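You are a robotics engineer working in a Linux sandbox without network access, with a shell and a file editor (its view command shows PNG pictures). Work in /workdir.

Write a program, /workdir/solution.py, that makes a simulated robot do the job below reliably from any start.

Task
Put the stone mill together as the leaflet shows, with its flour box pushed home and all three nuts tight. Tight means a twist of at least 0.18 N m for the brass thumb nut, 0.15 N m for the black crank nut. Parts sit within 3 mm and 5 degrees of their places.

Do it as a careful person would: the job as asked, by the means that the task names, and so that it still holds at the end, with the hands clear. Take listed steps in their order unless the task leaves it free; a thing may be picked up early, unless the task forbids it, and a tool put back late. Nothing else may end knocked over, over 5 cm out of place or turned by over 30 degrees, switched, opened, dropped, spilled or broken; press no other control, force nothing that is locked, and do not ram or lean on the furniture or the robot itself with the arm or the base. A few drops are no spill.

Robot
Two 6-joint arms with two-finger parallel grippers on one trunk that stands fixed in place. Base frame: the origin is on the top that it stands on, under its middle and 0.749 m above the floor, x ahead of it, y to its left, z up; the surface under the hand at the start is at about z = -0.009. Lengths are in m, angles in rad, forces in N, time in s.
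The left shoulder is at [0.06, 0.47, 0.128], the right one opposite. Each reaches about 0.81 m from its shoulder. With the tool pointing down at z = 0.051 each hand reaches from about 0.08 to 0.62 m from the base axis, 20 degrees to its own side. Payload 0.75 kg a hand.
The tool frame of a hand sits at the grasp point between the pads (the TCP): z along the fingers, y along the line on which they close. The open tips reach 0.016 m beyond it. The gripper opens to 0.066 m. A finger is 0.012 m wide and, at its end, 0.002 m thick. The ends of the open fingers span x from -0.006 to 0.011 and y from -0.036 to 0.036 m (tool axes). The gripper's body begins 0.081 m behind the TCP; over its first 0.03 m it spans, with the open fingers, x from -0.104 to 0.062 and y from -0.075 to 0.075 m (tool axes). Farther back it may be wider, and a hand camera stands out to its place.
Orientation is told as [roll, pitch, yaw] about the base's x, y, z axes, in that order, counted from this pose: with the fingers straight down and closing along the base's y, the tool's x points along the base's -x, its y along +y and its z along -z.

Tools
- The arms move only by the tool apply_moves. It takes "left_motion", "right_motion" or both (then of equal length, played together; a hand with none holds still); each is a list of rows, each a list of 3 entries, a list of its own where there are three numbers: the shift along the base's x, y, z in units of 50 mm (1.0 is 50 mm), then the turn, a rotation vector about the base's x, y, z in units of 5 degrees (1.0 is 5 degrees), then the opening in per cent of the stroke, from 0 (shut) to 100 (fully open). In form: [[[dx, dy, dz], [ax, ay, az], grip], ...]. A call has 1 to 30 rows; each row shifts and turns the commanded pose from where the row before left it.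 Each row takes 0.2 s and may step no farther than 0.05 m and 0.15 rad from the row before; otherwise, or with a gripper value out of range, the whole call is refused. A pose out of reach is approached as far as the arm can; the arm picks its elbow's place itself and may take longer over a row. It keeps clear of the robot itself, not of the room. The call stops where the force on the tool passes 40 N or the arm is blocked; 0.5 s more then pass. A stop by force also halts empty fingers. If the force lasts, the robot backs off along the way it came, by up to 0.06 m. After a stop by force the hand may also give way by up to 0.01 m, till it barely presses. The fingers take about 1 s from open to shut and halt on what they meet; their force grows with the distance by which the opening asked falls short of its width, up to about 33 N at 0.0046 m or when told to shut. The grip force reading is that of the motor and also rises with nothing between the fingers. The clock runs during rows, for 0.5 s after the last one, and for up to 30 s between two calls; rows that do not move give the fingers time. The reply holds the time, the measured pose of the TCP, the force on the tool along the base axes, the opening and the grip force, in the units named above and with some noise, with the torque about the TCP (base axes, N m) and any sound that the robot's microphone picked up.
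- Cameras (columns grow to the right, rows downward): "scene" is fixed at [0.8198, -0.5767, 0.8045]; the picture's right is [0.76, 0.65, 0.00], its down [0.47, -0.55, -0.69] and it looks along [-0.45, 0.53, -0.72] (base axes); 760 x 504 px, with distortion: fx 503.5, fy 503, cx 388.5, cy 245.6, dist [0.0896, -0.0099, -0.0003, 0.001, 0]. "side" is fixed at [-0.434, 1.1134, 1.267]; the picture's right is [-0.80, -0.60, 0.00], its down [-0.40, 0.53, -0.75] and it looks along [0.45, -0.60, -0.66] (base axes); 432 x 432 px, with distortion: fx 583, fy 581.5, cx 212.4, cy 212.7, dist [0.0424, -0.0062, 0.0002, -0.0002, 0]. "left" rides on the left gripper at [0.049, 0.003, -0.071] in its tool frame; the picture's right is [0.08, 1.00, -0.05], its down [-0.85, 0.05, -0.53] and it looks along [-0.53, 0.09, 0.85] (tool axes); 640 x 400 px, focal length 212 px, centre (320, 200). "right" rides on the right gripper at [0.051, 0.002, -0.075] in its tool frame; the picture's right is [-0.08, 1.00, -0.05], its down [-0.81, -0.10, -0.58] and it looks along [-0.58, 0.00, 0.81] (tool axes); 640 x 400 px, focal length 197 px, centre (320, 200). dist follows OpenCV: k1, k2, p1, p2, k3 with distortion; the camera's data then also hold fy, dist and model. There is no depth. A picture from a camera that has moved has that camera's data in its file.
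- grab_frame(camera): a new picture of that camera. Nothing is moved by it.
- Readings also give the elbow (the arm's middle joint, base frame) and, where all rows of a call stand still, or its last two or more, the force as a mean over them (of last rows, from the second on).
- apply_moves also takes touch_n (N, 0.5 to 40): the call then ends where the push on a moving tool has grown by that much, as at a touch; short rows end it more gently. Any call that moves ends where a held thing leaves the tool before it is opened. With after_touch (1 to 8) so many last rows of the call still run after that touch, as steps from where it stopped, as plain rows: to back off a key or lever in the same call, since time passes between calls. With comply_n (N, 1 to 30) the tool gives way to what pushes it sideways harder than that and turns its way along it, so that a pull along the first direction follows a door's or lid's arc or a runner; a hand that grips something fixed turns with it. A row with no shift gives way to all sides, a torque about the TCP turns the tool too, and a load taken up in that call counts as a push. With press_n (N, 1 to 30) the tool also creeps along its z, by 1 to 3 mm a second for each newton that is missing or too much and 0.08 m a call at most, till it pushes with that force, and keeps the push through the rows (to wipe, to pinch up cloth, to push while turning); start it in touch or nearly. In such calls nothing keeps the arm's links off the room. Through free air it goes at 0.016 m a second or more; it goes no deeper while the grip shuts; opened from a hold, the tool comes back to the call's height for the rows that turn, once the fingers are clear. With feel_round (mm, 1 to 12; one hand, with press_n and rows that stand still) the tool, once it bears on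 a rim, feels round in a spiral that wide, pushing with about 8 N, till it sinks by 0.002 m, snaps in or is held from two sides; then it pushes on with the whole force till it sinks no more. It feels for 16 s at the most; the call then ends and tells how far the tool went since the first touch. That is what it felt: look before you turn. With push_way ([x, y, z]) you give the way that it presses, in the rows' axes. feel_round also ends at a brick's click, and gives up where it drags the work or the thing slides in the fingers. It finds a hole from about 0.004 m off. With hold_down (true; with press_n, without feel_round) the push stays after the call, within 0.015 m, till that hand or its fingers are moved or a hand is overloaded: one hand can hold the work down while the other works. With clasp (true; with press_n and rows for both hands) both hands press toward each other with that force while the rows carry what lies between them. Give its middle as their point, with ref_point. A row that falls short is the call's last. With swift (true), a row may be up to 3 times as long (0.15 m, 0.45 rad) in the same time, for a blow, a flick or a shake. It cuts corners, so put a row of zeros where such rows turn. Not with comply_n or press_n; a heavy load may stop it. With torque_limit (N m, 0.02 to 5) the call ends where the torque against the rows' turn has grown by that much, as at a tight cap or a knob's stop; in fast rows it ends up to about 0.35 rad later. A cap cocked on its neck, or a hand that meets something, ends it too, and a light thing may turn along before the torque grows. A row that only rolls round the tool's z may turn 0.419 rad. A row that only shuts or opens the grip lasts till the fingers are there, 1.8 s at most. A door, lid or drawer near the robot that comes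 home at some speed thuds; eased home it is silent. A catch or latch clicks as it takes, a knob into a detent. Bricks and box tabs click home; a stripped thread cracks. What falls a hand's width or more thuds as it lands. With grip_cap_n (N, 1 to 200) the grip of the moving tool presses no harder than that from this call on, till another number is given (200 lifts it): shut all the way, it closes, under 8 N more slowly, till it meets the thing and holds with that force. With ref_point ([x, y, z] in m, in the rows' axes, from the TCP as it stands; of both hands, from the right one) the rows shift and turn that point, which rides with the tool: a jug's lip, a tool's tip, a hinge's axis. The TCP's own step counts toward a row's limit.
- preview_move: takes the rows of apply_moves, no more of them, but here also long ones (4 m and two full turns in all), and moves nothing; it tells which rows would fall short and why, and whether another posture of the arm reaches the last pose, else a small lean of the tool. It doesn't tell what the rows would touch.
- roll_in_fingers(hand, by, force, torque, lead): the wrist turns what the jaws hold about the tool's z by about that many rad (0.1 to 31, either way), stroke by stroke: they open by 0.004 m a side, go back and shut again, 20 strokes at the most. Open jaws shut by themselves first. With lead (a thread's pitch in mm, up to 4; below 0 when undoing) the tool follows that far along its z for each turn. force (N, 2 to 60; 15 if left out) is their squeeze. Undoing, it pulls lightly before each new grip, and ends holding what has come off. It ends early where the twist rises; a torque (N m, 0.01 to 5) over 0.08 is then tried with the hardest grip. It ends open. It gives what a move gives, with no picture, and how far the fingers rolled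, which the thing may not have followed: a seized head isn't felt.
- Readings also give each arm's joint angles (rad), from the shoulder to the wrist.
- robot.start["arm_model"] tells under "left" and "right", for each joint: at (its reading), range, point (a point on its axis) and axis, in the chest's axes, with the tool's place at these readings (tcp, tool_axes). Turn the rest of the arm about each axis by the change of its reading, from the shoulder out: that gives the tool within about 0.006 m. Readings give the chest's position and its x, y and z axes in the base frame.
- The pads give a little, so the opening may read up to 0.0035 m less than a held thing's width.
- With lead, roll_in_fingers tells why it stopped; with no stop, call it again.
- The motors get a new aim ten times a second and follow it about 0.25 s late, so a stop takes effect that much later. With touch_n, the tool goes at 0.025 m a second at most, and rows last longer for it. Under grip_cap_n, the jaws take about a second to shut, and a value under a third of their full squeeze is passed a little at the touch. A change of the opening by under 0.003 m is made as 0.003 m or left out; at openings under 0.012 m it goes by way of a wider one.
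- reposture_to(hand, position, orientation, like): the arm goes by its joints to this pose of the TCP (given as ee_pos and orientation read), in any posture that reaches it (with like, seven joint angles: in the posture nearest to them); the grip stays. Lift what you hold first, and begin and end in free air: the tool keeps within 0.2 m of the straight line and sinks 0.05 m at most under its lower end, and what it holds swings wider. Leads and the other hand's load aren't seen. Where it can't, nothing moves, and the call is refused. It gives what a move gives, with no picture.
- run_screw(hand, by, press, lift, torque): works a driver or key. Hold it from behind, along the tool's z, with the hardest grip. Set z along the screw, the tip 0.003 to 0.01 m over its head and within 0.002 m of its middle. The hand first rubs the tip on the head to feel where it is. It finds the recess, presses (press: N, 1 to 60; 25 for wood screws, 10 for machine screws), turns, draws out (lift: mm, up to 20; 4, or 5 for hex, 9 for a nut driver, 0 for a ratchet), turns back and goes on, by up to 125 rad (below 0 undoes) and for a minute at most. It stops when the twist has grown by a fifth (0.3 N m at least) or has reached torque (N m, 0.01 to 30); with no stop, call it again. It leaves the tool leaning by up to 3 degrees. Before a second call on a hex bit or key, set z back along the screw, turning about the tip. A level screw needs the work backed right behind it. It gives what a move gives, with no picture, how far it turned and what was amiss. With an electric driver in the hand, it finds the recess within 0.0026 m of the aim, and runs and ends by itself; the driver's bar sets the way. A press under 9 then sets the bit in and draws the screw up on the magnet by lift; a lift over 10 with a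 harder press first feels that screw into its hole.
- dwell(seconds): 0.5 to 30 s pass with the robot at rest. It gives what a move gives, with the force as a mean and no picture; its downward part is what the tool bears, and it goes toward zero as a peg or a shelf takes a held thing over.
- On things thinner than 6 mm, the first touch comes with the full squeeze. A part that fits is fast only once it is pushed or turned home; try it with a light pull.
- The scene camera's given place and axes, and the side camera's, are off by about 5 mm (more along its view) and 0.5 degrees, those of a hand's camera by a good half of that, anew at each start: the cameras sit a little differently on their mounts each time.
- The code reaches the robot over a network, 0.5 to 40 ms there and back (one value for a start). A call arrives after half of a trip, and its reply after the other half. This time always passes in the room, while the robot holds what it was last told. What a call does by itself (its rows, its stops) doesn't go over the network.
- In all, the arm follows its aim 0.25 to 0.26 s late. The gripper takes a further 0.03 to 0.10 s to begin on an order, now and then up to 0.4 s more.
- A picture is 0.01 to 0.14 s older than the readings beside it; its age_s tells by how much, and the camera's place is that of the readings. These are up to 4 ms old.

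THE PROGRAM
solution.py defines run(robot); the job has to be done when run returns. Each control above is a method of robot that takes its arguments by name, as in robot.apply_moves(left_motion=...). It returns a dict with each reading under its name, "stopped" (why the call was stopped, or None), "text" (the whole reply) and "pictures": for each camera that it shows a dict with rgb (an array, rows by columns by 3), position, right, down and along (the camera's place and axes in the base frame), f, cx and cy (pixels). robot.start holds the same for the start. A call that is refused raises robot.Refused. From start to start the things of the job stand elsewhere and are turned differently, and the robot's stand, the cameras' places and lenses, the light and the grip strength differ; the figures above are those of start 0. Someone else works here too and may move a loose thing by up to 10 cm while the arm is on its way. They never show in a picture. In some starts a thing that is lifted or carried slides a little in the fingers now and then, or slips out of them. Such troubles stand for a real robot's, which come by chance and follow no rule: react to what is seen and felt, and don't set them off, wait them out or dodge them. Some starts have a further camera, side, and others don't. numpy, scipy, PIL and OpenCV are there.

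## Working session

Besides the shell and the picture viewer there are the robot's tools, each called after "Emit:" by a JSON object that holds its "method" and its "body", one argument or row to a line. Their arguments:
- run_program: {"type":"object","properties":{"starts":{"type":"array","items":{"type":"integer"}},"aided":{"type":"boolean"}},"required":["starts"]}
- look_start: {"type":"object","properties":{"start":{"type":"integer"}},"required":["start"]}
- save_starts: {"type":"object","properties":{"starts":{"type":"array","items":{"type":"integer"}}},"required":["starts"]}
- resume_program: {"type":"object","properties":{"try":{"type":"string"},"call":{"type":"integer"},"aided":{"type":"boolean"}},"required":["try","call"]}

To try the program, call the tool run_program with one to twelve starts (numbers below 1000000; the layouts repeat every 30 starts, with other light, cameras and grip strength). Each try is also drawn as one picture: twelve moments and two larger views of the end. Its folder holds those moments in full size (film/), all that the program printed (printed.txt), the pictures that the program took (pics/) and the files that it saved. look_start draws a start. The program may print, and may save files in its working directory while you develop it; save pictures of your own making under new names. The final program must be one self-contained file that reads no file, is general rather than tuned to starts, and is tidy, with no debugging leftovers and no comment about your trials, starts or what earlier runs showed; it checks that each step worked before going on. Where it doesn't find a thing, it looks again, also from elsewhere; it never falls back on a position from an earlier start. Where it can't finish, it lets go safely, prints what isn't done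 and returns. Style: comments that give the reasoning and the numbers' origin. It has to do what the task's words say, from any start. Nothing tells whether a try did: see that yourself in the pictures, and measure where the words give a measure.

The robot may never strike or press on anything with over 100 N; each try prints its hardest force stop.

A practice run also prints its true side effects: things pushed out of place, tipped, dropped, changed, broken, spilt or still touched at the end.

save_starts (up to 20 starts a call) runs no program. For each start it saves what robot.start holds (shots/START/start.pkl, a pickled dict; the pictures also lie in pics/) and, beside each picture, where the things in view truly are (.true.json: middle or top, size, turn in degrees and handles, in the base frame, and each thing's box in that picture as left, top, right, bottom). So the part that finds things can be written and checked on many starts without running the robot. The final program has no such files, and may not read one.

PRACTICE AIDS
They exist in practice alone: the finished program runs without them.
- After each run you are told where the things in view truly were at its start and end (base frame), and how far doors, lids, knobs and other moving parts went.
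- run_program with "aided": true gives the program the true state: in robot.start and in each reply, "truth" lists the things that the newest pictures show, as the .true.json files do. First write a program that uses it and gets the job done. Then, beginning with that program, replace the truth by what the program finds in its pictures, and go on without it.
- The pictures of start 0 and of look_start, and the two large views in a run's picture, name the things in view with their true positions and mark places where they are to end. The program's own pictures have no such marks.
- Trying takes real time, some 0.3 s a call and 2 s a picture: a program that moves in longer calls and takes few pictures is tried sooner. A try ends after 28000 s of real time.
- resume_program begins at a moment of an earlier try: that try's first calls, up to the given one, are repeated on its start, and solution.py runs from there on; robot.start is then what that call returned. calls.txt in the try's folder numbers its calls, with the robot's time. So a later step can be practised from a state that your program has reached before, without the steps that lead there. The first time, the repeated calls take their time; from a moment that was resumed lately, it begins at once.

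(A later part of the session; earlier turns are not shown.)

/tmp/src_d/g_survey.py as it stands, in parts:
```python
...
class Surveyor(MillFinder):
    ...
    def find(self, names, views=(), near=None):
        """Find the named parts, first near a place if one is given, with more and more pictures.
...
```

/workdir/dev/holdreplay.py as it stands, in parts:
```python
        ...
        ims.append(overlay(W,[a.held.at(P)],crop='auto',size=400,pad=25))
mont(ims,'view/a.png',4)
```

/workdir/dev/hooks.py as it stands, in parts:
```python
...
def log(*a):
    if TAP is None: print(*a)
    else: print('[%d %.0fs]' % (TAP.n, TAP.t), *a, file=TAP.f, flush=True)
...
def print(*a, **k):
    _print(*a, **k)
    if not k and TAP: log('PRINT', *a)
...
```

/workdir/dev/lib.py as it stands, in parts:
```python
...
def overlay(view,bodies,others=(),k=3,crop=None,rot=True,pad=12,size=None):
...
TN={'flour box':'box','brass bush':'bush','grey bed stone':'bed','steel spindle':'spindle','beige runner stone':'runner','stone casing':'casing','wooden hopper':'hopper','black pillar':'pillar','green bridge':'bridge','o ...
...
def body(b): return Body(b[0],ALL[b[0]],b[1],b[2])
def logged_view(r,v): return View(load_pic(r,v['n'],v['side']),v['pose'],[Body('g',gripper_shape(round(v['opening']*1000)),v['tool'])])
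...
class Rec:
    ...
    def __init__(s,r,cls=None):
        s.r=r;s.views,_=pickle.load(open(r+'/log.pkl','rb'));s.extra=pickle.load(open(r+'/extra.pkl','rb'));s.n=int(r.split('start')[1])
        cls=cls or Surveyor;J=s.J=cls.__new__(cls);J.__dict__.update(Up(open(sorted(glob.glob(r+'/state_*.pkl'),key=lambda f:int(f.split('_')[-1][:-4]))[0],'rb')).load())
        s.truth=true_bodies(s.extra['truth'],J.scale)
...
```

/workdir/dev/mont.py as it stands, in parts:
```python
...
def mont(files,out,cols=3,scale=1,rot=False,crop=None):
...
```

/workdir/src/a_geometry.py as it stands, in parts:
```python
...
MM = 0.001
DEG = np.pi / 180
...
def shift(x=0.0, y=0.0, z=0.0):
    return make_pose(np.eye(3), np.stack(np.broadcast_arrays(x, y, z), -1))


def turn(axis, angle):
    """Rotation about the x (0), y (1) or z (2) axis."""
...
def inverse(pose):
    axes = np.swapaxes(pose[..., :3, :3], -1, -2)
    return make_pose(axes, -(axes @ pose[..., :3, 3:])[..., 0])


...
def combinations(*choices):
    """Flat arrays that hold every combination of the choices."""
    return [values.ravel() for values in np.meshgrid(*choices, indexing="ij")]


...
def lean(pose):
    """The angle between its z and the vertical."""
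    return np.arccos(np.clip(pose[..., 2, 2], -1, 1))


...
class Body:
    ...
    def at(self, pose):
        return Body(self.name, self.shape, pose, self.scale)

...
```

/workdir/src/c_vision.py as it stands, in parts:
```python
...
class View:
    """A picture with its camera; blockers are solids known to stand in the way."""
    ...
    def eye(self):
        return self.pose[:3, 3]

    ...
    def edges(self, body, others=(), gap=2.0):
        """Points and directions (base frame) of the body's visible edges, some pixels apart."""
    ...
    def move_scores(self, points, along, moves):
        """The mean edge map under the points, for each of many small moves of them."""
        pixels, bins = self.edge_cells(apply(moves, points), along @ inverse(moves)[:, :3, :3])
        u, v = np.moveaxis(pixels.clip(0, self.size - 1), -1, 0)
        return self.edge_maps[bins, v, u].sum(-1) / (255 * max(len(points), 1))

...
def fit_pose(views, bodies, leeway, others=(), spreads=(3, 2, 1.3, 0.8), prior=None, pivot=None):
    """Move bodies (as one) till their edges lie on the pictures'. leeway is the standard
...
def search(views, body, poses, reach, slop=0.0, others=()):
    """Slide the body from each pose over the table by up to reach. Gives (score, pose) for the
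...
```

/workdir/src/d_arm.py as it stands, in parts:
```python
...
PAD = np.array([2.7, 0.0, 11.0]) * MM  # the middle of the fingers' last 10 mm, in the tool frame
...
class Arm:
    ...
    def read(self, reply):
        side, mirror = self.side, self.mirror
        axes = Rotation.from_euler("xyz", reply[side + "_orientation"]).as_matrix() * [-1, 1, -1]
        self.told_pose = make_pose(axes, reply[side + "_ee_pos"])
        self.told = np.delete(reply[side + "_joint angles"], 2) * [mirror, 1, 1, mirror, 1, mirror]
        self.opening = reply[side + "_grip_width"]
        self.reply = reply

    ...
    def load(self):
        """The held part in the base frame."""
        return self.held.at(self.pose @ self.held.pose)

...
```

```bash
cd /workdir && cat > dev/slipstat.py <<'E'
import re,glob,sys
for f in sorted(glob.glob('runs/0[23]*/out.log')):
    if int(f[5:8])<int(sys.argv[1]): continue
    part=None; L=open(f).read().split('\n')
    for i,l in enumerate(L):
        m=re.search(r'\] REACH (.*?) (left|right) cost',l)
        if m: part=m[1]
        m=re.search(r'hold sup (\S+) n (\d+) \[(.*?)\]',l)
        if m:
            v=[float(x) for x in m[3].split()]
            if abs(v[4])>7 or abs(v[0])>3 or abs(v[2])>3:
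                nxt=next((x for x in L[i:] if ' EASE' in x or 'PRINT' in x or 'REACH' in x),'')
                print(f[5:-8],l[:12].strip(),part,m[1],m[2],v[0],v[2],v[4],'|',nxt[nxt.find(']')+1:][:110])
E
python dev/slipstat.py 27
```

```text
027_start151 [269 573s] bush 0.55 136 -1.8 -5.6 -1.7 | 
027_start151 [304 626s] bush 0.78 136 1.5 -0.7 15.0 | 
027_start152 [332 688s] bush 0.74 142 0.7 -1.7 8.4 | 
027_start152 [354 737s] bush 0.78 132 0.9 -1.5 12.2 | 
027_start155 [351 660s] bush 0.74 123 0.4 -2.9 10.1 | 
027_start155 [382 723s] bush 0.70 133 1.6 0.3 9.5 | 
027_start155 [386 727s] bush 0.67 120 4.5 -2.9 16.2 | 
027_start155 [769 1346s] bush 0.74 126 -2.2 -0.7 -7.5 | 
027_start156 [225 487s] box 0.55 141 3.3 4.3 9.5 |  REACH box left cost 2.9 tilt 33 w 18 [343.65  84.35  -0.92] -> [345.88  84.99  -3.05]
027_start156 [413 787s] bush 0.72 167 2.6 -3.6 13.7 | 
027_start156 [483 897s] bush 0.73 141 -0.4 0.1 12.4 | 
027_start157 [468 859s] bush 0.61 154 0.5 -3.4 -0.2 | 
027_start157 [697 1232s] bush 0.26 195 4.1 -0.2 4.9 | 
027_start158 [146 377s] box 0.61 516 3.4 4.3 -0.7 |  REACH box right cost 2.6 tilt 18 w 16 [267.92  -0.38   2.94] -> [310.34   3.85  -0.  ]
027_start160 [444 845s] bush 0.42 15 3.4 -2.4 12.1 |  PRINT CRASH lution.py", line 926, in move
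027_start161 [145 374s] box 0.70 399 2.6 3.6 3.4 |  REACH box right cost 2.5 tilt -20 w 13 [ 254.44 -318.48   -5.36] -> [295.75  71.02   2.42]
027_start161 [422 815s] bush 0.63 238 2.5 -7.4 0.7 | 
027_start163 [275 564s] bush 0.59 116 -3.3 -5.2 2.3 | 
027_start167 [172 406s] box 0.67 522 -5.5 3.8 -0.3 |  REACH box left cost 1.8 tilt 25 w 17 [177.68 146.16   1.09] -> [202.82 113.05   0.72]
027_start170 [139 368s] box 0.76 458 3.1 1.8 -0.1 |  REACH box left cost 2.4 tilt 10 w 16 [284.76  98.56   1.94] -> [255.95 126.63  -0.4 ]
029_start180 [400 811s] bush 0.66 41 2.0 -4.3 -2.7 |   EASE bush True 10 [  0.4  -0.9  61.    0.3  -0.3 -75.3] [([-2.9, 1.1, 65.4], 74, 8)]
029_start180 [402 812s] bush 0.67 62 -1.8 7.7 -7.2 |   EASE bush True 10 [  0.4  -0.9  61.    0.3  -0.3 -75.3] [([-2.9, 1.1, 65.4], 74, 8)]
029_start180 [410 825s] bush 0.82 35 1.7 -7.1 10.0 |   EASE bush True 10 [  0.4  -0.9  61.    0.3  -0.3 -75.3] [([-2.9, 1.1, 65.4], 74, 8)]
029_start182 [943 1789s] crank 0.85 334 -3.1 -1.4 -4.1 |   EASE crank True 7 [  0.7   1.4 185.6   0.3   4.1 -96.6] [([-1.9, -38.0, 179.5], -96, 4)]
029_start188 [153 388s] crank nut 0.57 168 -1.5 -0.7 -12.1 |  REACH box left cost 3.6 tilt 30 w 12 [289.05 478.84  -7.42] -> [275.34   0.73  -0.34]
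029_start188 [178 419s] box 0.60 515 5.4 4.4 -0.5 |  REACH box left cost 2.6 tilt 18 w 16 [268.71   0.09  -0.22] -> [311.04   4.24  -0.34]
029_start190 [455 864s] runner 0.70 264 1.2 3.6 1.8 |   EASE runner True 17 [   0.2   -0.1   81.6   -0.5    1.  -177.1] [([-0.2, -3.0, 81.8], 2, 0)]
029_start200 [186 444s] box 0.81 517 4.5 1.2 0.2 |  REACH box left cost 2.5 tilt 10 w 16 [301.93  84.16   1.39] -> [255.9  126.29  -2.24]
029_start200 [193 458s] box 0.84 452 -2.6 4.2 -1.2 |  REACH box left cost 2.5 tilt 10 w 16 [301.93  84.16   1.39] -> [255.9  126.29  -2.24]
030_start217 [188 487s] box 0.83 394 -0.8 7.1 0.7 |  REACH box left cost 2.5 tilt 18 w 16 [250.5   20.25  -0.99] -> [288.1   24.77  -2.44]
030_start219 [347 731s] bed 0.72 356 -0.1 3.3 1.1 |   EASE bed True 10 [-0.1 -0.5 65.9  0.3 -0.4 -0.1] [([-4.9, -0.6, 67.3], 90, 0)]
030_start219 [536 1068s] casing 0.85 275 3.8 2.7 4.4 |   EASE casing True 19 [-0.   0.6 65.8 -0.1 -0.3 -0.1] [([-4.9, -0.6, 67.3], -90, 0)]
030_start219 [1264 2403s] crank nut 0.57 118 -2.1 5.4 5.0 |  REACH crank nut left cost 3.3 tilt -50 w 23 [220.66 412.49   9.61] -> [365.59 134.7  183.03]
030_start221 [467 954s] spindle 0.61 160 -2.1 -4.1 -1.8 |  REACH spindle left cost 3.6 tilt 40 w 10 [  81.41 -206.83   -0.78] -> [386.67  77.01  52.57]
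030_start221 [492 990s] spindle 0.42 94 16.2 6.0 12.4 |   EASE spindle True 4 [  0.1   0.2  55.9  -0.    0.1 -90.2] [([4.8, -21.5, 66.5], -91, 21)]
030_start221 [497 1004s] spindle 0.50 86 -9.2 -0.5 -5.0 |   EASE spindle True 4 [  0.1   0.2  55.9  -0.    0.1 -90.2] [([4.8, -21.5, 66.5], -91, 21)]
030_start222 [266 660s] box 0.70 626 6.0 8.7 1.6 |  REACH box left cost 1.9 tilt 10 w 17 [243.23 137.78   8.9 ] -> [287.37 138.27   3.18]
030_start222 [399 907s] bush 0.67 71 -3.8 7.7 0.5 |  REACH bush left cost 4.8 tilt 40 w 20 [ 110.79 -112.73    5.33] -> [120.   315.    -4.33]
030_start224 [1063 2020s] thumb nut 0.78 142 -4.1 1.4 -19.6 |   EASE thumb nut True 22 [  0.7 -54.4 174.3   1.3   0.5   0. ] [([-2.4, -32.5, 161.6], 168, 90), ([-3.4, -55.4
030_start226 [655 1248s] pillar 0.40 8 -2.0 -9.4 5.6 |   EASE pillar False 47 [  -1.3  -53.6  142.4   -0.6    0.3 -135.3] [([0.0, -56.0, 117.8], -18, 1)]
030_start226 [658 1251s] pillar 0.89 6 -0.5 -8.4 12.0 |   EASE pillar False 47 [  -1.3  -53.6  142.4   -0.6    0.3 -135.3] [([0.0, -56.0, 117.8], -18, 1)]
030_start226 [669 1263s] pillar 0.79 7 -2.9 -6.9 3.1 |   EASE pillar False 47 [  -1.3  -53.6  142.4   -0.6    0.3 -135.3] [([0.0, -56.0, 117.8], -18, 1)]
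030_start226 [672 1266s] pillar 0.74 11 5.2 -6.1 1.3 |   EASE pillar False 47 [  -1.3  -53.6  142.4   -0.6    0.3 -135.3] [([0.0, -56.0, 117.8], -18, 1)]
030_start226 [676 1271s] pillar 0.79 11 -5.6 -11.2 11.6 |   EASE pillar False 47 [  -1.3  -53.6  142.4   -0.6    0.3 -135.3] [([0.0, -56.0, 117.8], -18, 1)]
030_start226 [682 1278s] pillar 0.40 16 4.9 7.6 -1.0 |   EASE pillar False 47 [  -1.3  -53.6  142.4   -0.6    0.3 -135.3] [([0.0, -56.0, 117.8], -18, 1)]
030_start226 [690 1287s] pillar 0.83 8 3.2 -2.2 0.2 |   EASE pillar False 47 [  -1.3  -53.6  142.4   -0.6    0.3 -135.3] [([0.0, -56.0, 117.8], -18, 1)]
030_start232 [650 1280s] pillar 0.56 124 3.6 -2.3 4.4 |   EASE pillar True 9 [ -0.3 -59.5 111.   -3.4  -2.1 -45.3] [([3.0, -54.4, 110.8], 35, 0)]
031_start240 [276 656s] box 0.67 519 3.6 -3.8 3.9 |  REACH bush right cost 5.0 tilt -10 w 21 [ 441.   -203.     -9.56] -> [120.    35.    -9.56]
031_start240 [501 1066s] runner 0.33 216 3.7 5.3 0.0 |   EASE runner None 47 None [([-11.5, -2.5, 102.3], -23, 9)]
031_start247 [171 485s] casing 0.86 436 -1.2 3.3 -2.4 |  REACH box left cost 2.8 tilt 10 w 11 [ 64.03 319.88  -8.64] -> [252.75  22.25  -1.62]
031_start251 [407 948s] box 0.66 505 3.8 -3.8 4.1 |  REACH bush left cost 4.6 tilt -20 w 21 [541.    76.    -6.67] -> [120.   245.    -6.67]
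031_start251 [841 1704s] bridge 0.80 254 1.0 -0.9 8.3 |   EASE bridge False 40 [ -6.9  -1.5 225.2   0.5   0.4   0.3] [([4.6, -14.4, 199.1], 90, 1)]
031_start251 [1093 2167s] bridge 0.68 231 0.5 6.3 3.8 |   EASE bridge True 2 [ -0.2  -0.4 152.8   3.3  -0.1  -0.3] [([3.6, 0.2, 151.9], 91, 2)]
031_start252 [186 518s] casing 0.80 215 2.2 -3.2 -0.1 |  REACH box right cost 3.5 tilt -20 w 12 [ 500.46 -104.06   -5.52] -> [249.38 136.21   2.03]
031_start259 [299 662s] box 0.67 550 3.5 -3.8 4.0 |  REACH box left cost 2.8 tilt -20 w 17 [336.07  29.8    8.7 ] -> [337.47  30.61   6.97]
031_start259 [990 1863s] pillar 0.71 84 -1.1 8.0 5.4 |   EASE pillar False 43 [  9.5  63.1 129.3   0.1   0.3 -29.3] [([13.0, 70.6, 133.8], -105, 21), ([1.4, -55.6, 1
031_start259 [1221 2244s] thumb nut 0.81 105 6.4 2.3 0.3 |   EASE thumb nut True 2 [ -1.2 -50.6 169.7  -0.   -0.2 165.1] [([0.1, -50.6, 171.5], -34, 3)]
031_start259 [1475 2705s] thumb nut 0.87 113 3.1 2.2 -12.6 |   EASE thumb nut True 3 [  0.3  51.5 170.3  12.4  -0.1   0.1] [([1.4, -55.6, 164.4], 129, 0), ([2.0, 50.5, 167
031_start262 [302 782s] box 0.62 544 3.6 -2.7 3.9 |  REACH bush right cost 3.9 tilt 0 w 21 [ 428.   -319.     -9.06] -> [343.73 -49.45  46.33]
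032_start270 [441 926s] spindle 0.59 162 -7.3 -3.9 -3.9 |   EASE spindle True 9 [-2.7  0.3 53.8  0.9 -0.  89.7] [([-5.0, 1.0, 57.8], -87, 1)]
032_start274 [341 742s] spindle 0.48 160 -8.7 -2.4 -3.5 |   EASE spindle True 10 [-0.6  0.8 55.7 -0.   0.3 89.4] [([-9.1, 3.9, 61.6], -5, 1)]
032_start274 [631 1277s] bridge 0.67 253 0.1 -0.8 -8.0 |     REACH : row 2 (row 2: joint 5 at its end (1 is at the shoulder); short by 0.003 m and 0.017 rad)
032_start274 [634 1280s] bridge 0.73 273 -0.6 0.0 -8.3 |     REACH : row 2 (row 2: joint 5 at its end (1 is at the shoulder); short by 0.003 m and 0.017 rad)
032_start274 [637 1284s] bridge 0.71 318 -0.6 -0.0 -8.3 |     REACH : row 2 (row 2: joint 5 at its end (1 is at the shoulder); short by 0.003 m and 0.017 rad)
032_start274 [641 1290s] bridge 0.68 360 -1.0 0.4 -8.4 |     REACH : row 2 (row 2: joint 5 at its end (1 is at the shoulder); short by 0.003 m and 0.017 rad)
032_start274 [649 1301s] bridge 0.66 384 0.3 -0.0 -7.3 |     REACH : row 1 (row 1: joint 5 at its end (1 is at the shoulder); short by 0.005 m and 0.017 rad)
032_start274 [710 1422s] bridge 0.74 279 0.6 -0.4 -7.3 |   EASE bridge True 29 [ -0.2   0.6 155.    1.4   1.1 179.7] [([-8.2, 2.9, 155.8], -89, 1)]
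032_start274 [714 1427s] bridge 0.70 311 -0.6 0.0 -7.5 |   EASE bridge True 29 [ -0.2   0.6 155.    1.4   1.1 179.7] [([-8.2, 2.9, 155.8], -89, 1)]
032_start274 [718 1432s] bridge 0.70 350 -1.9 0.8 -8.1 |   EASE bridge True 29 [ -0.2   0.6 155.    1.4   1.1 179.7] [([-8.2, 2.9, 155.8], -89, 1)]
032_start274 [1076 2159s] crank nut 0.55 225 -2.1 -5.2 -29.0 |   EASE crank nut True 7 [ -1.5   0.6 204.6  -0.1  -0.   60.2] [([-9.2, 3.0, 206.3], 138, 1)]
032_start274 [1081 2166s] crank nut 0.66 146 1.4 4.9 25.4 |   EASE crank nut True 7 [ -1.5   0.6 204.6  -0.1  -0.   60.2] [([-9.2, 3.0, 206.3], 138, 1)]
032_start276 [370 759s] spindle 0.57 162 -5.3 0.0 -2.0 |   EASE spindle True 5 [-3.1  3.1 53.1  1.4  1.4 -0.2] [([-2.9, 4.4, 58.7], 88, 0)]
032_start277 [382 796s] runner 0.72 102 -3.1 -9.0 19.4 |   EASE runner False 46 [ -0.6   1.7 121.5  -0.1  -0.1   0.2] [([0.2, -4.4, 99.6], -2, 2)]
032_start277 [393 819s] runner 0.63 213 -4.5 -5.3 -4.2 |   EASE runner False 46 [ -0.6   1.7 121.5  -0.1  -0.1   0.2] [([0.2, -4.4, 99.6], -2, 2)]
032_start277 [417 860s] runner 0.59 121 -4.3 -3.4 -2.6 |   EASE runner False 46 [ -0.6   1.7 121.5  -0.1  -0.1   0.2] [([0.2, -4.4, 99.6], -2, 2)]
032_start281 [235 600s] box 0.72 359 3.3 3.6 3.9 |  REACH box right cost 2.5 tilt -10 w 13 [ 243.96 -322.22   -5.63] -> [295.11  70.85   2.17]
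032_start281 [395 874s] bush 0.71 136 1.5 -3.7 8.7 |  REACH bush left cost 3.5 tilt 0 w 21 [120.   245.    -5.63] -> [385.93  76.17  50.  ]
032_start281 [645 1326s] pillar 0.73 83 1.1 3.7 2.9 |   EASE pillar True 13 [  0.6 -56.5 110.7  -0.4  -0.2 -29.8] [([4.5, -55.3, 111.2], -7, 2)]
032_start282 [520 998s] spindle 0.53 73 1.3 3.1 1.1 |   EASE spindle True 10 [-2.   1.6 57.1  0.6 -0.4 90. ] [([-8.1, 2.0, 69.7], -4, 1)]
032_start282 [524 1003s] spindle 0.62 97 -11.2 3.6 -3.3 |   EASE spindle True 10 [-2.   1.6 57.1  0.6 -0.4 90. ] [([-8.1, 2.0, 69.7], -4, 1)]
032_start282 [534 1019s] spindle 0.63 97 -3.6 -2.3 -2.1 |   EASE spindle True 10 [-2.   1.6 57.1  0.6 -0.4 90. ] [([-8.1, 2.0, 69.7], -4, 1)]
032_start285 [166 450s] casing 0.88 490 0.1 7.3 -0.3 |  REACH box left cost 2.5 tilt -10 w 12 [177.17 248.32  -7.35] -> [259.18 -78.87   0.22]
032_start285 [300 668s] bed 0.73 319 1.9 6.7 -5.0 |   EASE bed True 4 [ 0.2  0.5 65.7  0.2  0.1 -0.2] [([2.8, -2.3, 66.8], -91, 0)]
032_start285 [658 1308s] thumb nut 0.89 98 -0.2 0.9 7.5 |   EASE thumb nut True 11 [ -0.1 -56.3 170.8  -0.5   0.2  -0. ] [([2.1, -58.0, 170.8], -135, 4)]
032_start288 [466 928s] spindle 0.47 49 9.7 13.5 10.5 |   EASE spindle True 11 [-1.2  0.4 53.6  0.3  0.3 -0.1] [([-34.8, 8.8, 45.3], -178, 28)]
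032_start288 [470 934s] spindle 0.53 19 26.0 26.8 17.0 |   EASE spindle True 11 [-1.2  0.4 53.6  0.3  0.3 -0.1] [([-34.8, 8.8, 45.3], -178, 28)]
032_start290 [183 500s] box 0.76 462 3.5 1.2 0.1 |  REACH box left cost 2.4 tilt 10 w 16 [288.14  99.76   3.73] -> [256.47 126.54  -1.38]
033_start301 [984 1922s] crank 0.74 372 4.7 -1.9 7.2 |   EASE crank True 8 [  0.1   0.5 187.4  -0.2   0.3 -92.7] [([-1.8, -37.2, 186.0], -92, 0)]
033_start303 [1153 2374s] crank nut 0.57 186 -4.2 -3.9 -42.6 |   EASE crank nut False 33 [  1.3  -1.3 217.2   0.2   1.6 -89.7] [([-2.3, -7.0, 197.8], -83, 35)]
033_start324 [235 582s] box 0.60 489 2.3 4.6 0.8 |  REACH box right cost 2.2 tilt 20 w 17 [ 300.46 -103.76    1.22] -> [339.79 -98.41  -1.64]
033_start325 [753 1516s] bridge 0.77 378 2.0 -0.0 20.6 |   EASE bridge False 41 [-43.7 -90.4 161.4   0.1  -0.1 179.8] [([-6.4, -10.9, 161.6], 92, 33)]
033_start325 [758 1527s] bridge 0.81 289 2.6 -0.9 31.1 |   EASE bridge False 41 [-43.7 -90.4 161.4   0.1  -0.1 179.8] [([-6.4, -10.9, 161.6], 92, 33)]
033_start325 [764 1546s] bridge 0.72 308 -0.6 0.7 -8.7 |  REACH bridge right cost 4.0 tilt 40 w 26 [ 155.   -280.     -1.34] -> [333.73  95.41 143.34]
033_start325 [1216 2416s] crank 0.70 262 -1.4 -6.5 16.0 |   EASE crank True 21 [ -1.3  -2.7 190.1   0.1  -0.8 -84.6] [([-0.7, -35.4, 200.9], -86, 0)]
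033_start326 [341 755s] spindle 0.60 152 -5.1 2.3 -1.8 |   EASE spindle True 8 [-4.   0.4 52.9  1.2 -0.5 89.5] [([0.9, -3.5, 60.5], -94, 2)]
033_start326 [345 762s] spindle 0.59 154 -5.0 -2.6 -2.2 |   EASE spindle True 8 [-4.   0.4 52.9  1.2 -0.5 89.5] [([0.9, -3.5, 60.5], -94, 2)]
033_start326 [353 772s] spindle 0.62 148 -2.6 -3.1 -2.0 |   EASE spindle True 8 [-4.   0.4 52.9  1.2 -0.5 89.5] [([0.9, -3.5, 60.5], -94, 2)]
033_start327 [1136 2262s] crank 0.79 357 5.7 -4.4 15.7 |   EASE crank True 11 [ -0.3  -3.7 193.7   0.4   0.6 -79.6] [([6.2, -43.3, 176.1], -83, 15)]
```

```bash
cd /workdir && cat dev/lib.py | head -40; grep -n "crank nut" src/b_parts.py src/h_plans.py; cat > dev/nuttilt.py <<'E'
from lib import *
ims=[]
for spec in sys.argv[1:]:
    r,n0,ns=spec.split(':');r='runs/'+r;V,_=pickle.load(open(r+'/log.pkl','rb'))
    v0=[v for v in V if v['n']==int(n0)][0];held=body(v0['held'][v0['side']])
    for v in V:
        if str(v['n']) not in ns.split(','): continue
        W=logged_view(r,v);mill=[body(b) for b in v['mill']];to=v['mount']@inverse(W.pose)
        own=View(W.picture,v['mount'],[W.blockers[0].at(np.eye(4))]+[b.at(to@b.pose) for b in mill])
        row=[];best=None
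        for t in range(-45,31,5):
            h=held.at(shift(*PAD)@turn(1,t*DEG)@shift(*-PAD)@held.pose)
            p,a=own.edges(h,gap=3);x,z=combinations(np.arange(-6,7),np.arange(-8,9));S=shift(x*MM,0,z*MM)
            k=own.move_scores(p,a,S).argmax()
            f=fit_pose([own],[h.at(S[k]@h.pose)],[0.002,0.0005,0.001,0.02,0.005,0.02],pivot=PAD)
            row.append('%d:%.2f/%d(%d,%d)'%(t,f.support,f.count,x[k],z[k]))
            if t in(0,-10,-40): ims.append(overlay(own,[h.at(f.pose)],crop='auto',size=300,pad=15))
        print(v['n'],'lean0 %.0f'%(lean(v['tool']@held.pose)/DEG),[t['tilt'] for t in v['truth'] if TN.get(t['name'])==held.name],' '.join(row))
mont(ims,'view/a.png',6)
E
python dev/nuttilt.py 033_start303:1153:1153,1157,1170 032_start274:1076:1076,1081
```

```text
import glob,sys,pickle,time
sys.path.insert(0,'/workdir/dev')
for _f in sorted(glob.glob('/workdir/src/*.py')): exec(compile(open(_f).read(),_f,'exec'))
from mont import mont
import truth
np.set_printoptions(precision=2,suppress=True,linewidth=220)
def overlay(view,bodies,others=(),k=3,crop=None,rot=True,pad=12,size=None):
    P=[view.project(view.edges(b,[*others,*[o for o in bodies if o is not b]])[0]) for b in bodies]
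    if crop=='auto':
        A=np.vstack(P)
        if len(A)==0: A=np.array([[0,0],view.size])
        c=(A.min(0)+A.max(0))/2;h=min((A.max(0)-A.min(0)).max()/2+pad,199)
        c=np.clip(c,h,view.size-h);crop=(int(c[0]-h),int(c[1]-h),int(c[0]-h)+int(2*h),int(c[1]-h)+int(2*h))
    if crop is None: crop=(0,0,*view.size)
    im=view.picture['rgb'].astype(np.float32)[crop[1]:crop[3],crop[0]:crop[2]]
    if size: k=size/max(im.shape[:2])
    im=cv2.resize(im,None,fx=k,fy=k,interpolation=cv2.INTER_CUBIC).clip(0,255)
    im=(255*(im/255)**0.8).astype(np.uint8)
    for i,p in enumerate(P):
        for u in (p-crop[:2]+0.5)*k-0.5: cv2.circle(im,(int(round(u[0]*8)),int(round(u[1]*8))),6,[(0,255,0),(255,0,255),(0,255,255),(255,255,0)][i%4],-1,cv2.LINE_AA,3)
    return np.ascontiguousarray(im[::-1,::-1]) if rot and view.size[0]==640 else im
from scipy.spatial import cKDTree
R0=np.diag([-1.,1,-1])
def rpose(r,h): return make_pose(Rotation.from_euler('xyz',r[h+'_orientation']).as_matrix()@R0,r[h+'_ee_pos'])
def coarse(v,b,reach=40,rolls=(-4,-2,0,2,4),zooms=(0.94,0.97,1,1.03,1.06)):
    best=(-1,b.pose)
    ax=unit(b.middle-v.eye)
    for r in rolls:
        for z in zooms:
            P=shift(*v.eye)@nudged(np.eye(4),np.r_[(z-1)*(b.middle-v.eye),ax*r*DEG])@shift(*-v.eye)@b.pose
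            for re in (reach,8):
                pts,al=v.edges(b.at(P),gap=5)
                if len(pts)<8: s=-1;break
                S=v.shift_scores(pts,al,re);j,i=np.unravel_index(S.argmax(),S.shape);s=S.max()
                c=pts.mean(0);a=unit(c-v.eye);a2=v.rays(v.project(c)+[i-re,j-re])
                P=shift(*v.eye)@nudged(np.eye(4),np.r_[0,0,0,np.cross(a,a2)])@shift(*-v.eye)@P
            if s>best[0]: best=(s,P)
    return best
def fitdims(fn,D,free,obs,spreads=(3,2,1.5,1,1),sig=3.0,verbose=True):
    """obs: list of dict(views,pose,prior,leeway,scale); fn(D)->Shape"""
src/b_parts.py:65:    "crank nut": Shape([rod(12.45, 3.5, 15.3), rod(12.45, 15.3, 18.5, top=10.9), rod(7.6, 0, 3.5)],
src/b_parts.py:71:         "block": 4, "bush": 24, "hopper": 24, "pillar": 24, "thumb nut": 24, "crank nut": 24}
src/b_parts.py:73:MATERIALS = {"pillar": 1, "crank nut": 1, "bridge": 2, "bed": 3, "runner": 3, "spindle": 3}
src/b_parts.py:75:TURNING = ("spindle", "runner", "crank", "crank nut")  # these go round with the crank
src/b_parts.py:78:TOPPLED = {"bush": [SIDE, HEAD], "thumb nut": [SIDE, HEAD], "crank nut": [SIDE, HEAD],
src/b_parts.py:126:    "crank nut": [Hold((0, 0, 11), 25)],
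src/b_parts.py:153:         Seat("crank nut", (0, 0, FOOT + 141), [SPINDLE_TIP])]
1153 lean0 0 [0] -45:0.57/186(3,-3) -40:0.58/186(4,-4) -35:0.55/187(4,-3) -30:0.54/173(3,-3) -25:0.42/135(2,-1) -20:0.39/156(6,-5) -15:0.29/153(6,-5) -10:0.41/107(-3,5) -5:0.45/105(-3,5) 0:0.48/100(-2,4) 5:0.46/99(0,2) 10:0.40/102(0,-1) 15:0.34/108(0,0) 20:0.31/111(1,-2) 25:0.25/120(4,-8) 30:0.24/119(4,-8)
1157 lean0 42 [43] -45:0.44/185(3,-3) -40:0.46/192(4,-4) -35:0.49/195(5,-6) -30:0.44/174(4,-4) -25:0.37/150(5,-4) -20:0.32/118(0,1) -15:0.36/116(0,1) -10:0.37/113(0,0) -5:0.36/103(-1,1) 0:0.56/101(-1,2) 5:0.39/105(1,-1) 10:0.25/101(1,0) 15:0.40/117(4,-8) 20:0.33/115(3,-5) 25:0.20/116(4,-6) 30:0.22/100(0,5)
1170 lean0 39 [39] -45:0.46/195(4,-5) -40:0.49/193(4,-4) -35:0.49/189(4,-4) -30:0.49/185(6,-7) -25:0.40/152(5,-5) -20:0.29/116(0,1) -15:0.34/116(0,1) -10:0.38/109(0,1) -5:0.35/104(-1,1) 0:0.57/104(0,0) 5:0.35/102(0,1) 10:0.30/104(2,-2) 15:0.39/114(3,-6) 20:0.32/118(4,-7) 25:0.20/120(5,-8) 30:0.22/99(0,5)
1076 lean0 0 [0] -45:0.56/226(3,-5) -40:0.56/226(3,-4) -35:0.56/222(3,-3) -30:0.57/222(4,-4) -25:0.56/221(3,-2) -20:0.56/213(3,-2) -15:0.49/172(2,-1) -10:0.48/156(1,0) -5:0.50/151(0,1) 0:0.52/144(0,0) 5:0.49/134(-1,2) 10:0.42/131(-2,3) 15:0.34/129(-1,1) 20:0.26/128(0,-1) 25:0.24/135(1,-3) 30:0.24/146(3,-8)
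1081 lean0 29 [29] -45:0.58/224(4,-8) -40:0.58/224(4,-7) -35:0.56/226(5,-8) -30:0.58/224(5,-8) -25:0.57/223(4,-6) -20:0.55/199(1,-3) -15:0.54/168(0,-2) -10:0.52/152(-1,-1) -5:0.59/148(0,-2) 0:0.61/144(0,-1) 5:0.45/136(-2,1) 10:0.43/133(0,-2) 15:0.45/134(0,-2) 20:0.33/132(1,-4) 25:0.31/141(2,-7) 30:0.33/132(-2,8)
```

View /workdir/view/a.png

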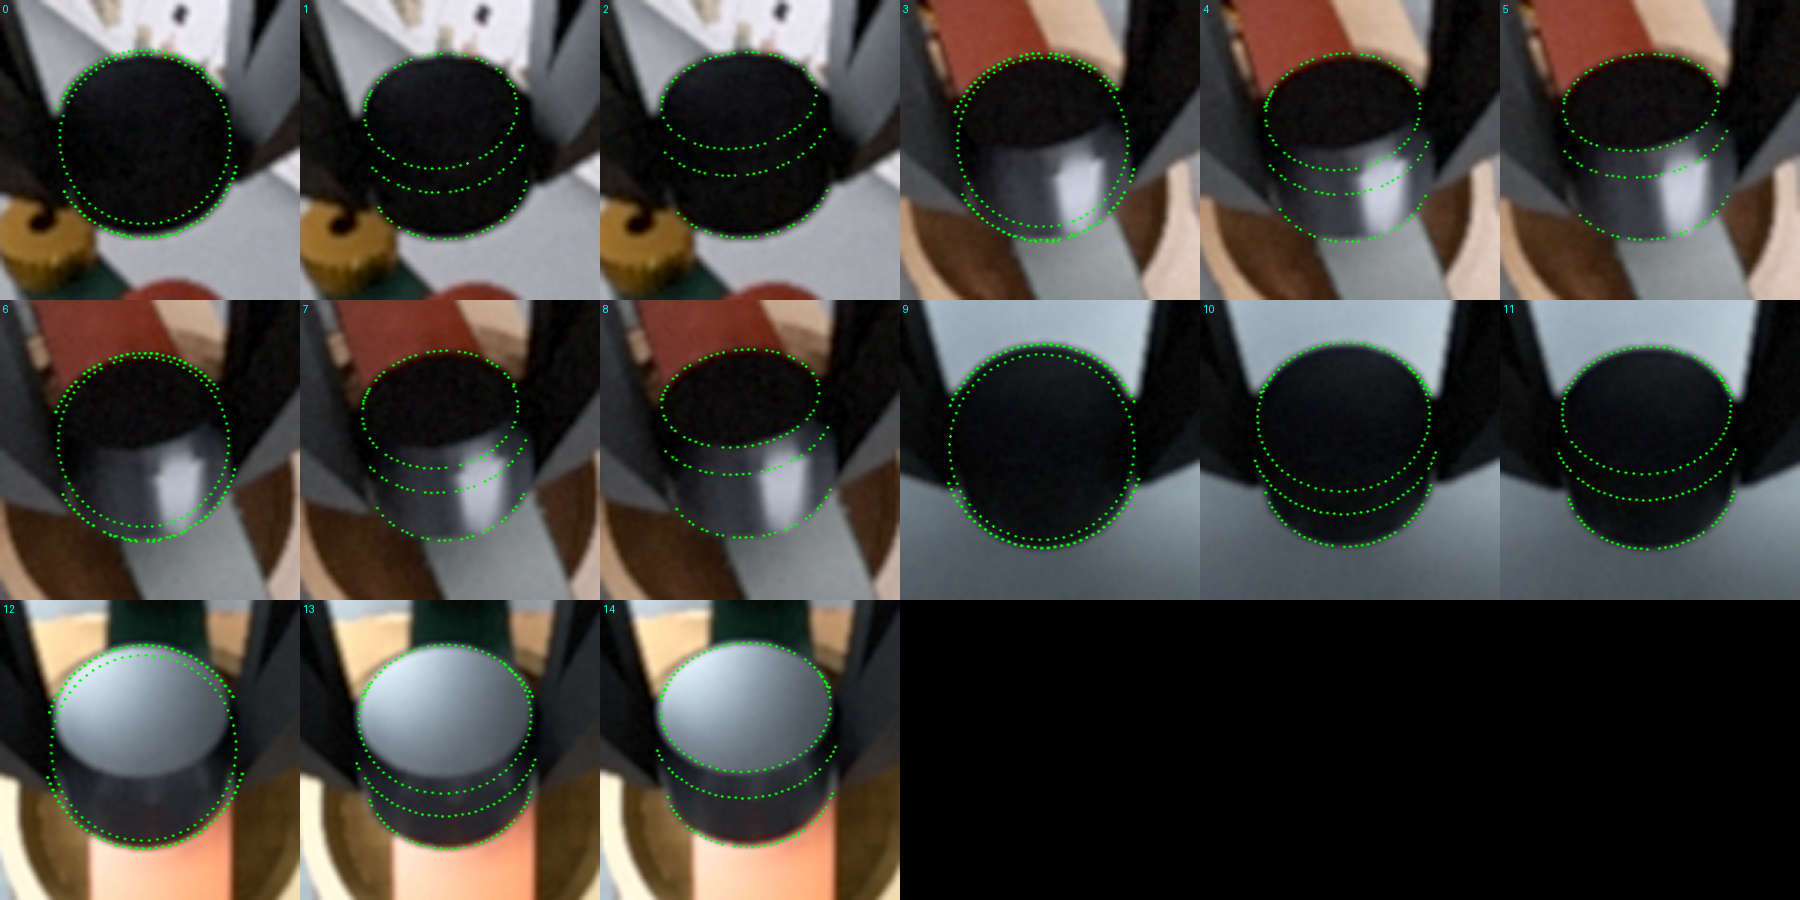

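```bash
cd /workdir && awk -F'[][ ]' '$2>=1170' runs/033_start325/out.log | cut -c1-200 | grep -v "settle" | head -90
```

```text
[1175 2340s]   hold sup 0.92 n 313 [ 0.5  0.4 -0.1  0.2 -0.1 -0.9] w 19.6
[1178 2346s]   hold sup 0.91 n 313 [ 0.  -0.   0.   0.2  0.  -0. ] w 19.6
[1182 2352s] REACH crank left cost 2.8 tilt -20 w 21 [126.38 -68.8   -1.34] -> [333.84  95.4  173.5 ]
[1190 2369s]   spot crank sup 0.77 n 319 [ 2.1 -1.4  1.1  0.  -0.  -0.1] z 1.1 
[1192 2370s]   spot crank sup 0.78 n 340 [ 0.1  0.2 -0.5  0.1  0.   0.1] z 0.6 
[1198 2376s]   hold sup 0.67 n 320 [-1.4 -0.6  0.1  0.2 -0.2 -1.9] w 19.8
[1201 2382s]   anchor [ 0.4 -1.3 -0.3  0.3  0.1 -0.2]
[1201 2382s]   hold sup 0.70 n 321 [-0.3  0.1  0.6 -0.4 -0.3  0.2] w 19.8
[1203 2384s]   anchor [-0.2 -0.4  0.4  0.3 -0.1  0.4]
[1203 2384s]   hold sup 0.71 n 320 [-0.1  0.1  0.2 -0.2  0.   0.1] w 19.8
[1205 2389s]     to [  0.2 205.9] err [-0.4  0.8 -0.1  0.1  0.2 -0.1] F [  8. -10.   2.] 
[1206 2392s]     to [  0.2 201.8] err [-0.  -0.7  2.4 -0.4 -0.2  0.1] F [  7. -11.   8.] 
[1207 2394s]     to [  0.2 200.4] err [ 0.1 -0.7  2.5 -0.7 -0.1  0. ] F [ 4. -7. 10.] 
[1208 2397s]     to [  0.2 199. ] err [-0.  -0.5  2.6 -0.4 -0.2  0.1] F [ 4. -6. 10.] 
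[1209 2400s]     to [  0.2 197.8] err [-0.6 -0.8  2.2 -0.4 -0.2 -0.2] F [-1.  0.  6.] 
[1210 2403s]     to [  0.2 196.1] err [-0.5 -1.   1.1 -0.5 -0.1  0.2] F [ 3. -5.  8.] 
[1211 2406s]     to [  0.2 193.2] err [-1.6 -1.8  2.8 -0.6  0.  -0.2] F [ 3. -8. 10.] 
[1212 2409s]     to [  0.2 192.2] err [-1.3 -1.6  0.9 -0.4 -0.3 -0.2] F [-2. -2.  5.] 
[1213 2412s]     to [  0.1 189.2] err [-1.4 -1.3  2.1 -0.4 -0.1 -0.3] F [-1. -2.  6.] 
[1214 2415s]     to [  0.1 187.4] err [-0.5 -1.6  3.1 -0.7 -0.2 -0.2] F [ 1. -5. 10.] 
[1215 2416s]     to [ -0.1 194.6] err [-0.2 -1.3 -0.4 -0.1 -0.  -0. ] F [-10.  10.  -8.] 
[1216 2416s]   anchor [ 0.3 -0.6 -1.3  0.5  0.1  0.7]
[1216 2416s]   hold sup 0.70 n 262 [-1.4  0.7 -6.5  0.7 16.   1.8] w 19.6
[1217 2420s]     to [ -0.1 195.8] err [-0.2 -0.9  0.5 -0.2 -0.2 -0.2] F [ 13. -18.   3.] 
[1218 2423s]     to [ -0.1 192. ] err [ 0.2 -0.9  3.9 -0.4 -0.3 -0.1] F [ 2. -5.  5.] 
[1219 2423s]     to [  0.2 200.1] err [ 0.6 -0.3 -1.3  0.1 -0.1  0.1] F [-9. 10. -7.] 
[1220 2423s]   anchor [-1.5  0.7 -0.3 -0.4 -0.7 -0.3]
[1220 2423s]   hold sup 0.72 n 258 [ 0.3 -0.  -1.   0.1  0.3 -0.2] w 19.6
[1221 2427s]     to [  0.2 194.3] err [ 1.4 -0.4  3.4 -0.3 -0.2  0. ] F [-3.  2.  1.] 
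[1222 2430s]     to [  0.2 193.3] err [ 0.4  0.4  1.3 -0.2  0.1  0. ] F [-3.  1.  3.] 
[1223 2433s]     to [  0.2 190. ] err [ 0.6 -0.3  1.1 -0.5 -0.2 -0.1] F [ 6. -8.  9.] 
[1224 2436s]     to [  0.2 186.6] err [-0.5 -2.2  3.3 -1.1 -0.1  0.3] F [-1. -3.  6.] 
[1225 2439s]     to [  0.2 185.4] err [-1.4 -1.9  4.4 -0.8 -0.2 -0. ] F [-5.  4.  0.] 
[1225 2439s]  EASE crank True 21 [ -1.3  -2.7 190.1   0.1  -0.8 -84.6] [([-0.7, -35.4, 200.9], -86, 0)]
[1236 2453s]   anchor [ 0.7  1.9  0.1 -0.8 -0.  -0.8]
[1236 2453s]   anchor [ 1.3  1.4  1.6 -0.5  0.9 -0.5]
[1236 2453s]  SEEN crank 2 0.30 [ -0.9  -0.8 187.1  -6.4   8.3 -80.9] [([6.5, -43.1, 172.2], -85, 22)]
[1236 2453s] PRINT At the crank: the crank isn't where it was.
[1236 2453s] STATE before crank cpu 433 ['327940']
[1236 2453s] ===== crank
[1243 2464s]   anchor [ 1.3  0.9  1.4 -0.5  0.9 -0.5]
[1243 2464s]   anchor [ 1.3  1.3  0.1 -0.7  0.5 -0.7]
[1243 2464s]  SEEN crank 2 0.30 [ -0.8  -0.9 187.1  -6.9   8.2 -81.1] [([6.5, -43.1, 172.2], -85, 22)]
[1453 2838s] TRACKED crank [342.68  55.84   0.  ] crank nut [230.   202.     7.38] [([0.341, 0.055, 0.2], -83.0, 22, [0.161, 0.239])]
[1453 2838s] PRINT Stopped, since the crank is nowhere to be seen. Not done: crank, crank nut.
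[1453 2838s] cpu 528.231714243
```

```bash
cd /workdir && sed -n 40,155p src/b_parts.py
```

```text
SHAPES = {
    "box": Shape([Prism(oblong(0, BOX_LENGTH, -40, 40), 0, 38.5),
                  Prism(oblong(-8, 0, -47, 47), 0, 40),
                  rod(3, 8, 20, frame=KNOB), rod(8.7, 20, 30.3, frame=KNOB)],
                 [Prism(oblong(4.2, 87.8, -35.8, 35.8), 4.8, 38.51)], spacing=1.5),
    "bush": Shape([rod(9.65, 0, 21.4), rod(9.65, 21.4, 24, top=9.15)],
                  [bore(5.3, 3, 22.4), bore(5.3, 22.4, 24, top=6.75)]),
    "bed": Shape([rod(29, 0, 16)], [bore(10.55, 0, 16), *pair(bore, 3.25, 0, 16, 20)]),
    "spindle": Shape([rod(4.9, 0, 22), Prism(square(5.2), 22, 43), rod(4.9, 43, 129),
                      Prism(square(3.35), 129, 141), rod(2.8, 141, 148.4)], spacing=0.7),
    "runner": Shape([rod(29, 0, 19)],
                    [Prism(square(5.6), -0.01, 19.01), *pair(bore, 3.65, 0, 19, 13.5)]),
    "casing": Shape([rod(39.8, 0, 44), Prism([(0, -STUD, 12), (0, STUD, 12)], 0, 44)],
                    [bore(33.1, 0, 44), *pair(bore, 4.65, 0, 44, STUD)]),
    "hopper": Shape([rod(37.2, 7.5, 43, top=42), rod(30.1, 0, 7.5)],
                    [bore(35.2, 21.3, 43, top=36.8), rod(16.9, 2.5, 21.3, top=35.2, sides=40),
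                     rod(16.9, -0.01, 2.51, sides=40)]),
    "pillar": Shape([rod(9.7, 0, 44)], [bore(5.2, 0, 44)]),
    "bridge": Shape([Prism([(0, -STUD, 11.5), (0, 0, 13.6), (0, STUD, 11.5), (0, 0, 13.6)], 0, 10)],
                    [bore(5.8, 0, 10), *pair(bore, 4.9, 0, 10, STUD)]),
    "thumb nut": Shape([rod(13, 3.5, 15.1, top=12.8), rod(8.7, 0, 3.5)], [bore(4.15, 0, 15.1)]),
    "crank": Shape([Prism([(0, 0, 12), (78, 0, 9)], 0, 12),
                    rod(5.85, 12, 31, 78, top=11.4, sides=24),
                    rod(11.4, 31, 46, 78, top=12), rod(12, 46, 52, 78, top=8)],
                   [Prism(square(3.7), -0.01, 12.01)]),
    "crank nut": Shape([rod(12.45, 3.5, 15.3), rod(12.45, 15.3, 18.5, top=10.9), rod(7.6, 0, 3.5)],
                       [bore(3.2, 0, 12)]),
    "block": Shape([Prism(square(30, 4), 0, 26, sides=12)], [bore(5.6, 4, 26)], spacing=1.5),
}
# How many equal looks a part has in a full turn; 24 stands for round.
LOOKS = {"box": 1, "crank": 1, "bed": 2, "casing": 2, "bridge": 2, "runner": 2, "spindle": 4,
         "block": 4, "bush": 24, "hopper": 24, "pillar": 24, "thumb nut": 24, "crank nut": 24}
# How a part stands out from the table: 1 black, 2 green, 3 speckled; the rest is 0, warm.
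MATERIALS = {"pillar": 1, "crank nut": 1, "bridge": 2, "bed": 3, "runner": 3, "spindle": 3}
STONES = ("bed", "runner")
TURNING = ("spindle", "runner", "crank", "crank nut")  # these go round with the crank
# How else than upright a part can come to lie after a fall, where that makes a difference.
SIDE, HEAD = turn(1, 90 * DEG), turn(1, 180 * DEG)
TOPPLED = {"bush": [SIDE, HEAD], "thumb nut": [SIDE, HEAD], "crank nut": [SIDE, HEAD],
           "pillar": [SIDE], "spindle": [SIDE, turn(1, 78 * DEG), turn(1, 102 * DEG)],
           "hopper": [turn(1, 82 * DEG), HEAD],
           "crank": [turn(0, 88 * DEG), turn(0, -88 * DEG)]}


def laid_down(name, scale, axes=np.eye(4)):
    """A part that is turned like axes and lies on z = 0 with its middle over the origin."""
    part = Body(name, SHAPES[name], axes, scale)
    lowest = part.to_world(part.shape.corners)[:, 2].min()
    return part.at(shift(*-part.middle[:2], -lowest) @ axes)


def ways_to_lie(name, scale):
    upright = [] if name == "spindle" else [np.eye(4)]  # it stands only in its block
    return [laid_down(name, scale, axes) for axes in upright + TOPPLED.get(name, [])]


class Hold:
    """A way to hold a part: the pads' middle, the width between them, the turns of all that
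    about an upright axis (at 0 the fingers close along the part's y), the leans of the wall
    held, and what it costs where the part hangs less steadily from it."""

    def __init__(self, point, width, turns=range(0, 180, 15), slants=(0,), cost=0.0, axis=0.0):
        self.point, self.width, self.turns, self.slants = point, width, turns, slants
        self.cost, self.axis = cost, axis


RELAY_ONLY = 6  # the cost of a hold that is good enough only for shifting a part on the table
BY_KNOB = [Hold((-25, 0, 22), 17.4, [0], range(-45, 46, 15))]
BY_HANDLE = [Hold((0, 0, 39), 23.5, [-15, 0, 15], axis=78)]
# The holds lie high on the parts, so that the fingers stay clear of what a part goes into.
HOLDS = {
    "box": [Hold((0, 1.9, 33), 12.2, [90]), Hold((0, -89.9, 32), 4.2, [90], cost=2),
            *(Hold((x, y, 32), 4.2, [0], cost=1) for x in (30, 50) for y in (-37.9, 37.9))],
    "bush": [Hold((0, 0, 19), 20), Hold((0, 0, 10), 20, cost=RELAY_ONLY)],
    "bed": [Hold((0, 0, 9), 58)],
    "spindle": [Hold((0, 0, 115), 9.8), *(Hold((0, 0, z), 9.8, cost=RELAY_ONLY) for z in (55, 85))],
    "runner": [Hold((0, 0, 11), 58)],
    "casing": [Hold((0, 36.45, 39), 6.7, [90, 270]), Hold((51, 0, 30), 24, [90, 270], cost=1),
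               Hold((0, 36.45, 39), 6.7, [65, 115, 245, 295], cost=0.3)],
    "hopper": [Hold((0, 38.4, 33), 4.6, range(0, 360, 15), [-6]),
               Hold((0, 38.9, 39), 5, range(0, 360, 15), [-6], cost=0.5),
               Hold((0, 23.5, 1), 13.2, range(0, 360, 30), cost=RELAY_ONLY)],
    "pillar": [Hold((0, 0, 35), 20)],
    "bridge": [Hold((0, 0, 7), 28, [90]), Hold((28, 0, 7), 25.8, [90, 270], cost=3)],
    "thumb nut": [Hold((0, 0, 10), 26)],
    "crank": [Hold((28, 0, 7.5), 22, [0]), Hold((0, 0, 39), 23.5, cost=RELAY_ONLY, axis=78)],
    "crank nut": [Hold((0, 0, 11), 25)],
}


class Seat:
    """A part's place in the mill's frame. Its gates are the heights at which its foot meets
    something that it has to slide over or into; those above the studs are on the spindle."""

    def __init__(self, name, place, gates, yaw=0.0):
        self.name, self.place, self.gates, self.yaw = name, place, gates, yaw
        self.screwed = name.endswith("nut")
        self.rest = gates[0] if self.screwed else place[2]  # where it comes to lie by itself


FOOT = 56.5  # of the spindle
SPINDLE_TIP = FOOT + 148.4
SEATS = [Seat("box", (FRONT, 0, 7.5), []),
         Seat("bush", (0, 0, DECK - 12), [DECK]),
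         Seat("bed", (0, 0, DECK), [DECK + 12, DECK + 8]),
         Seat("spindle", (0, 0, FOOT), [DECK + 12]),
         Seat("runner", (0, 0, DECK + 16), [SPINDLE_TIP, FOOT + 141, FOOT + 129, FOOT + 43]),
         Seat("casing", (0, 0, DECK), [STUD_TIP, 158, DECK + 35]),
         Seat("hopper", (0, 0, DECK + 36.5), [DECK + 44]),
         *(Seat("pillar", (0, y, DECK + 44), [STUD_TIP]) for y in (-STUD, STUD)),
         Seat("bridge", (0, 0, DECK + 88), [SPINDLE_TIP, FOOT + 141, FOOT + 129, STUD_TIP]),
         *(Seat("thumb nut", (0, y, DECK + 98), [STUD_TIP]) for y in (-STUD, STUD)),
         Seat("crank", (0, 0, FOOT + 129), [SPINDLE_TIP, FOOT + 141], -np.pi / 2),
         Seat("crank nut", (0, 0, FOOT + 141), [SPINDLE_TIP])]
BOX_SEAT, CRANK_SEAT = SEATS[0], SEATS[-2]
LANE = Shape([Prism(oblong(FRONT - 150, FRONT, -58, 58), 0, 60)], spacing=100)
```

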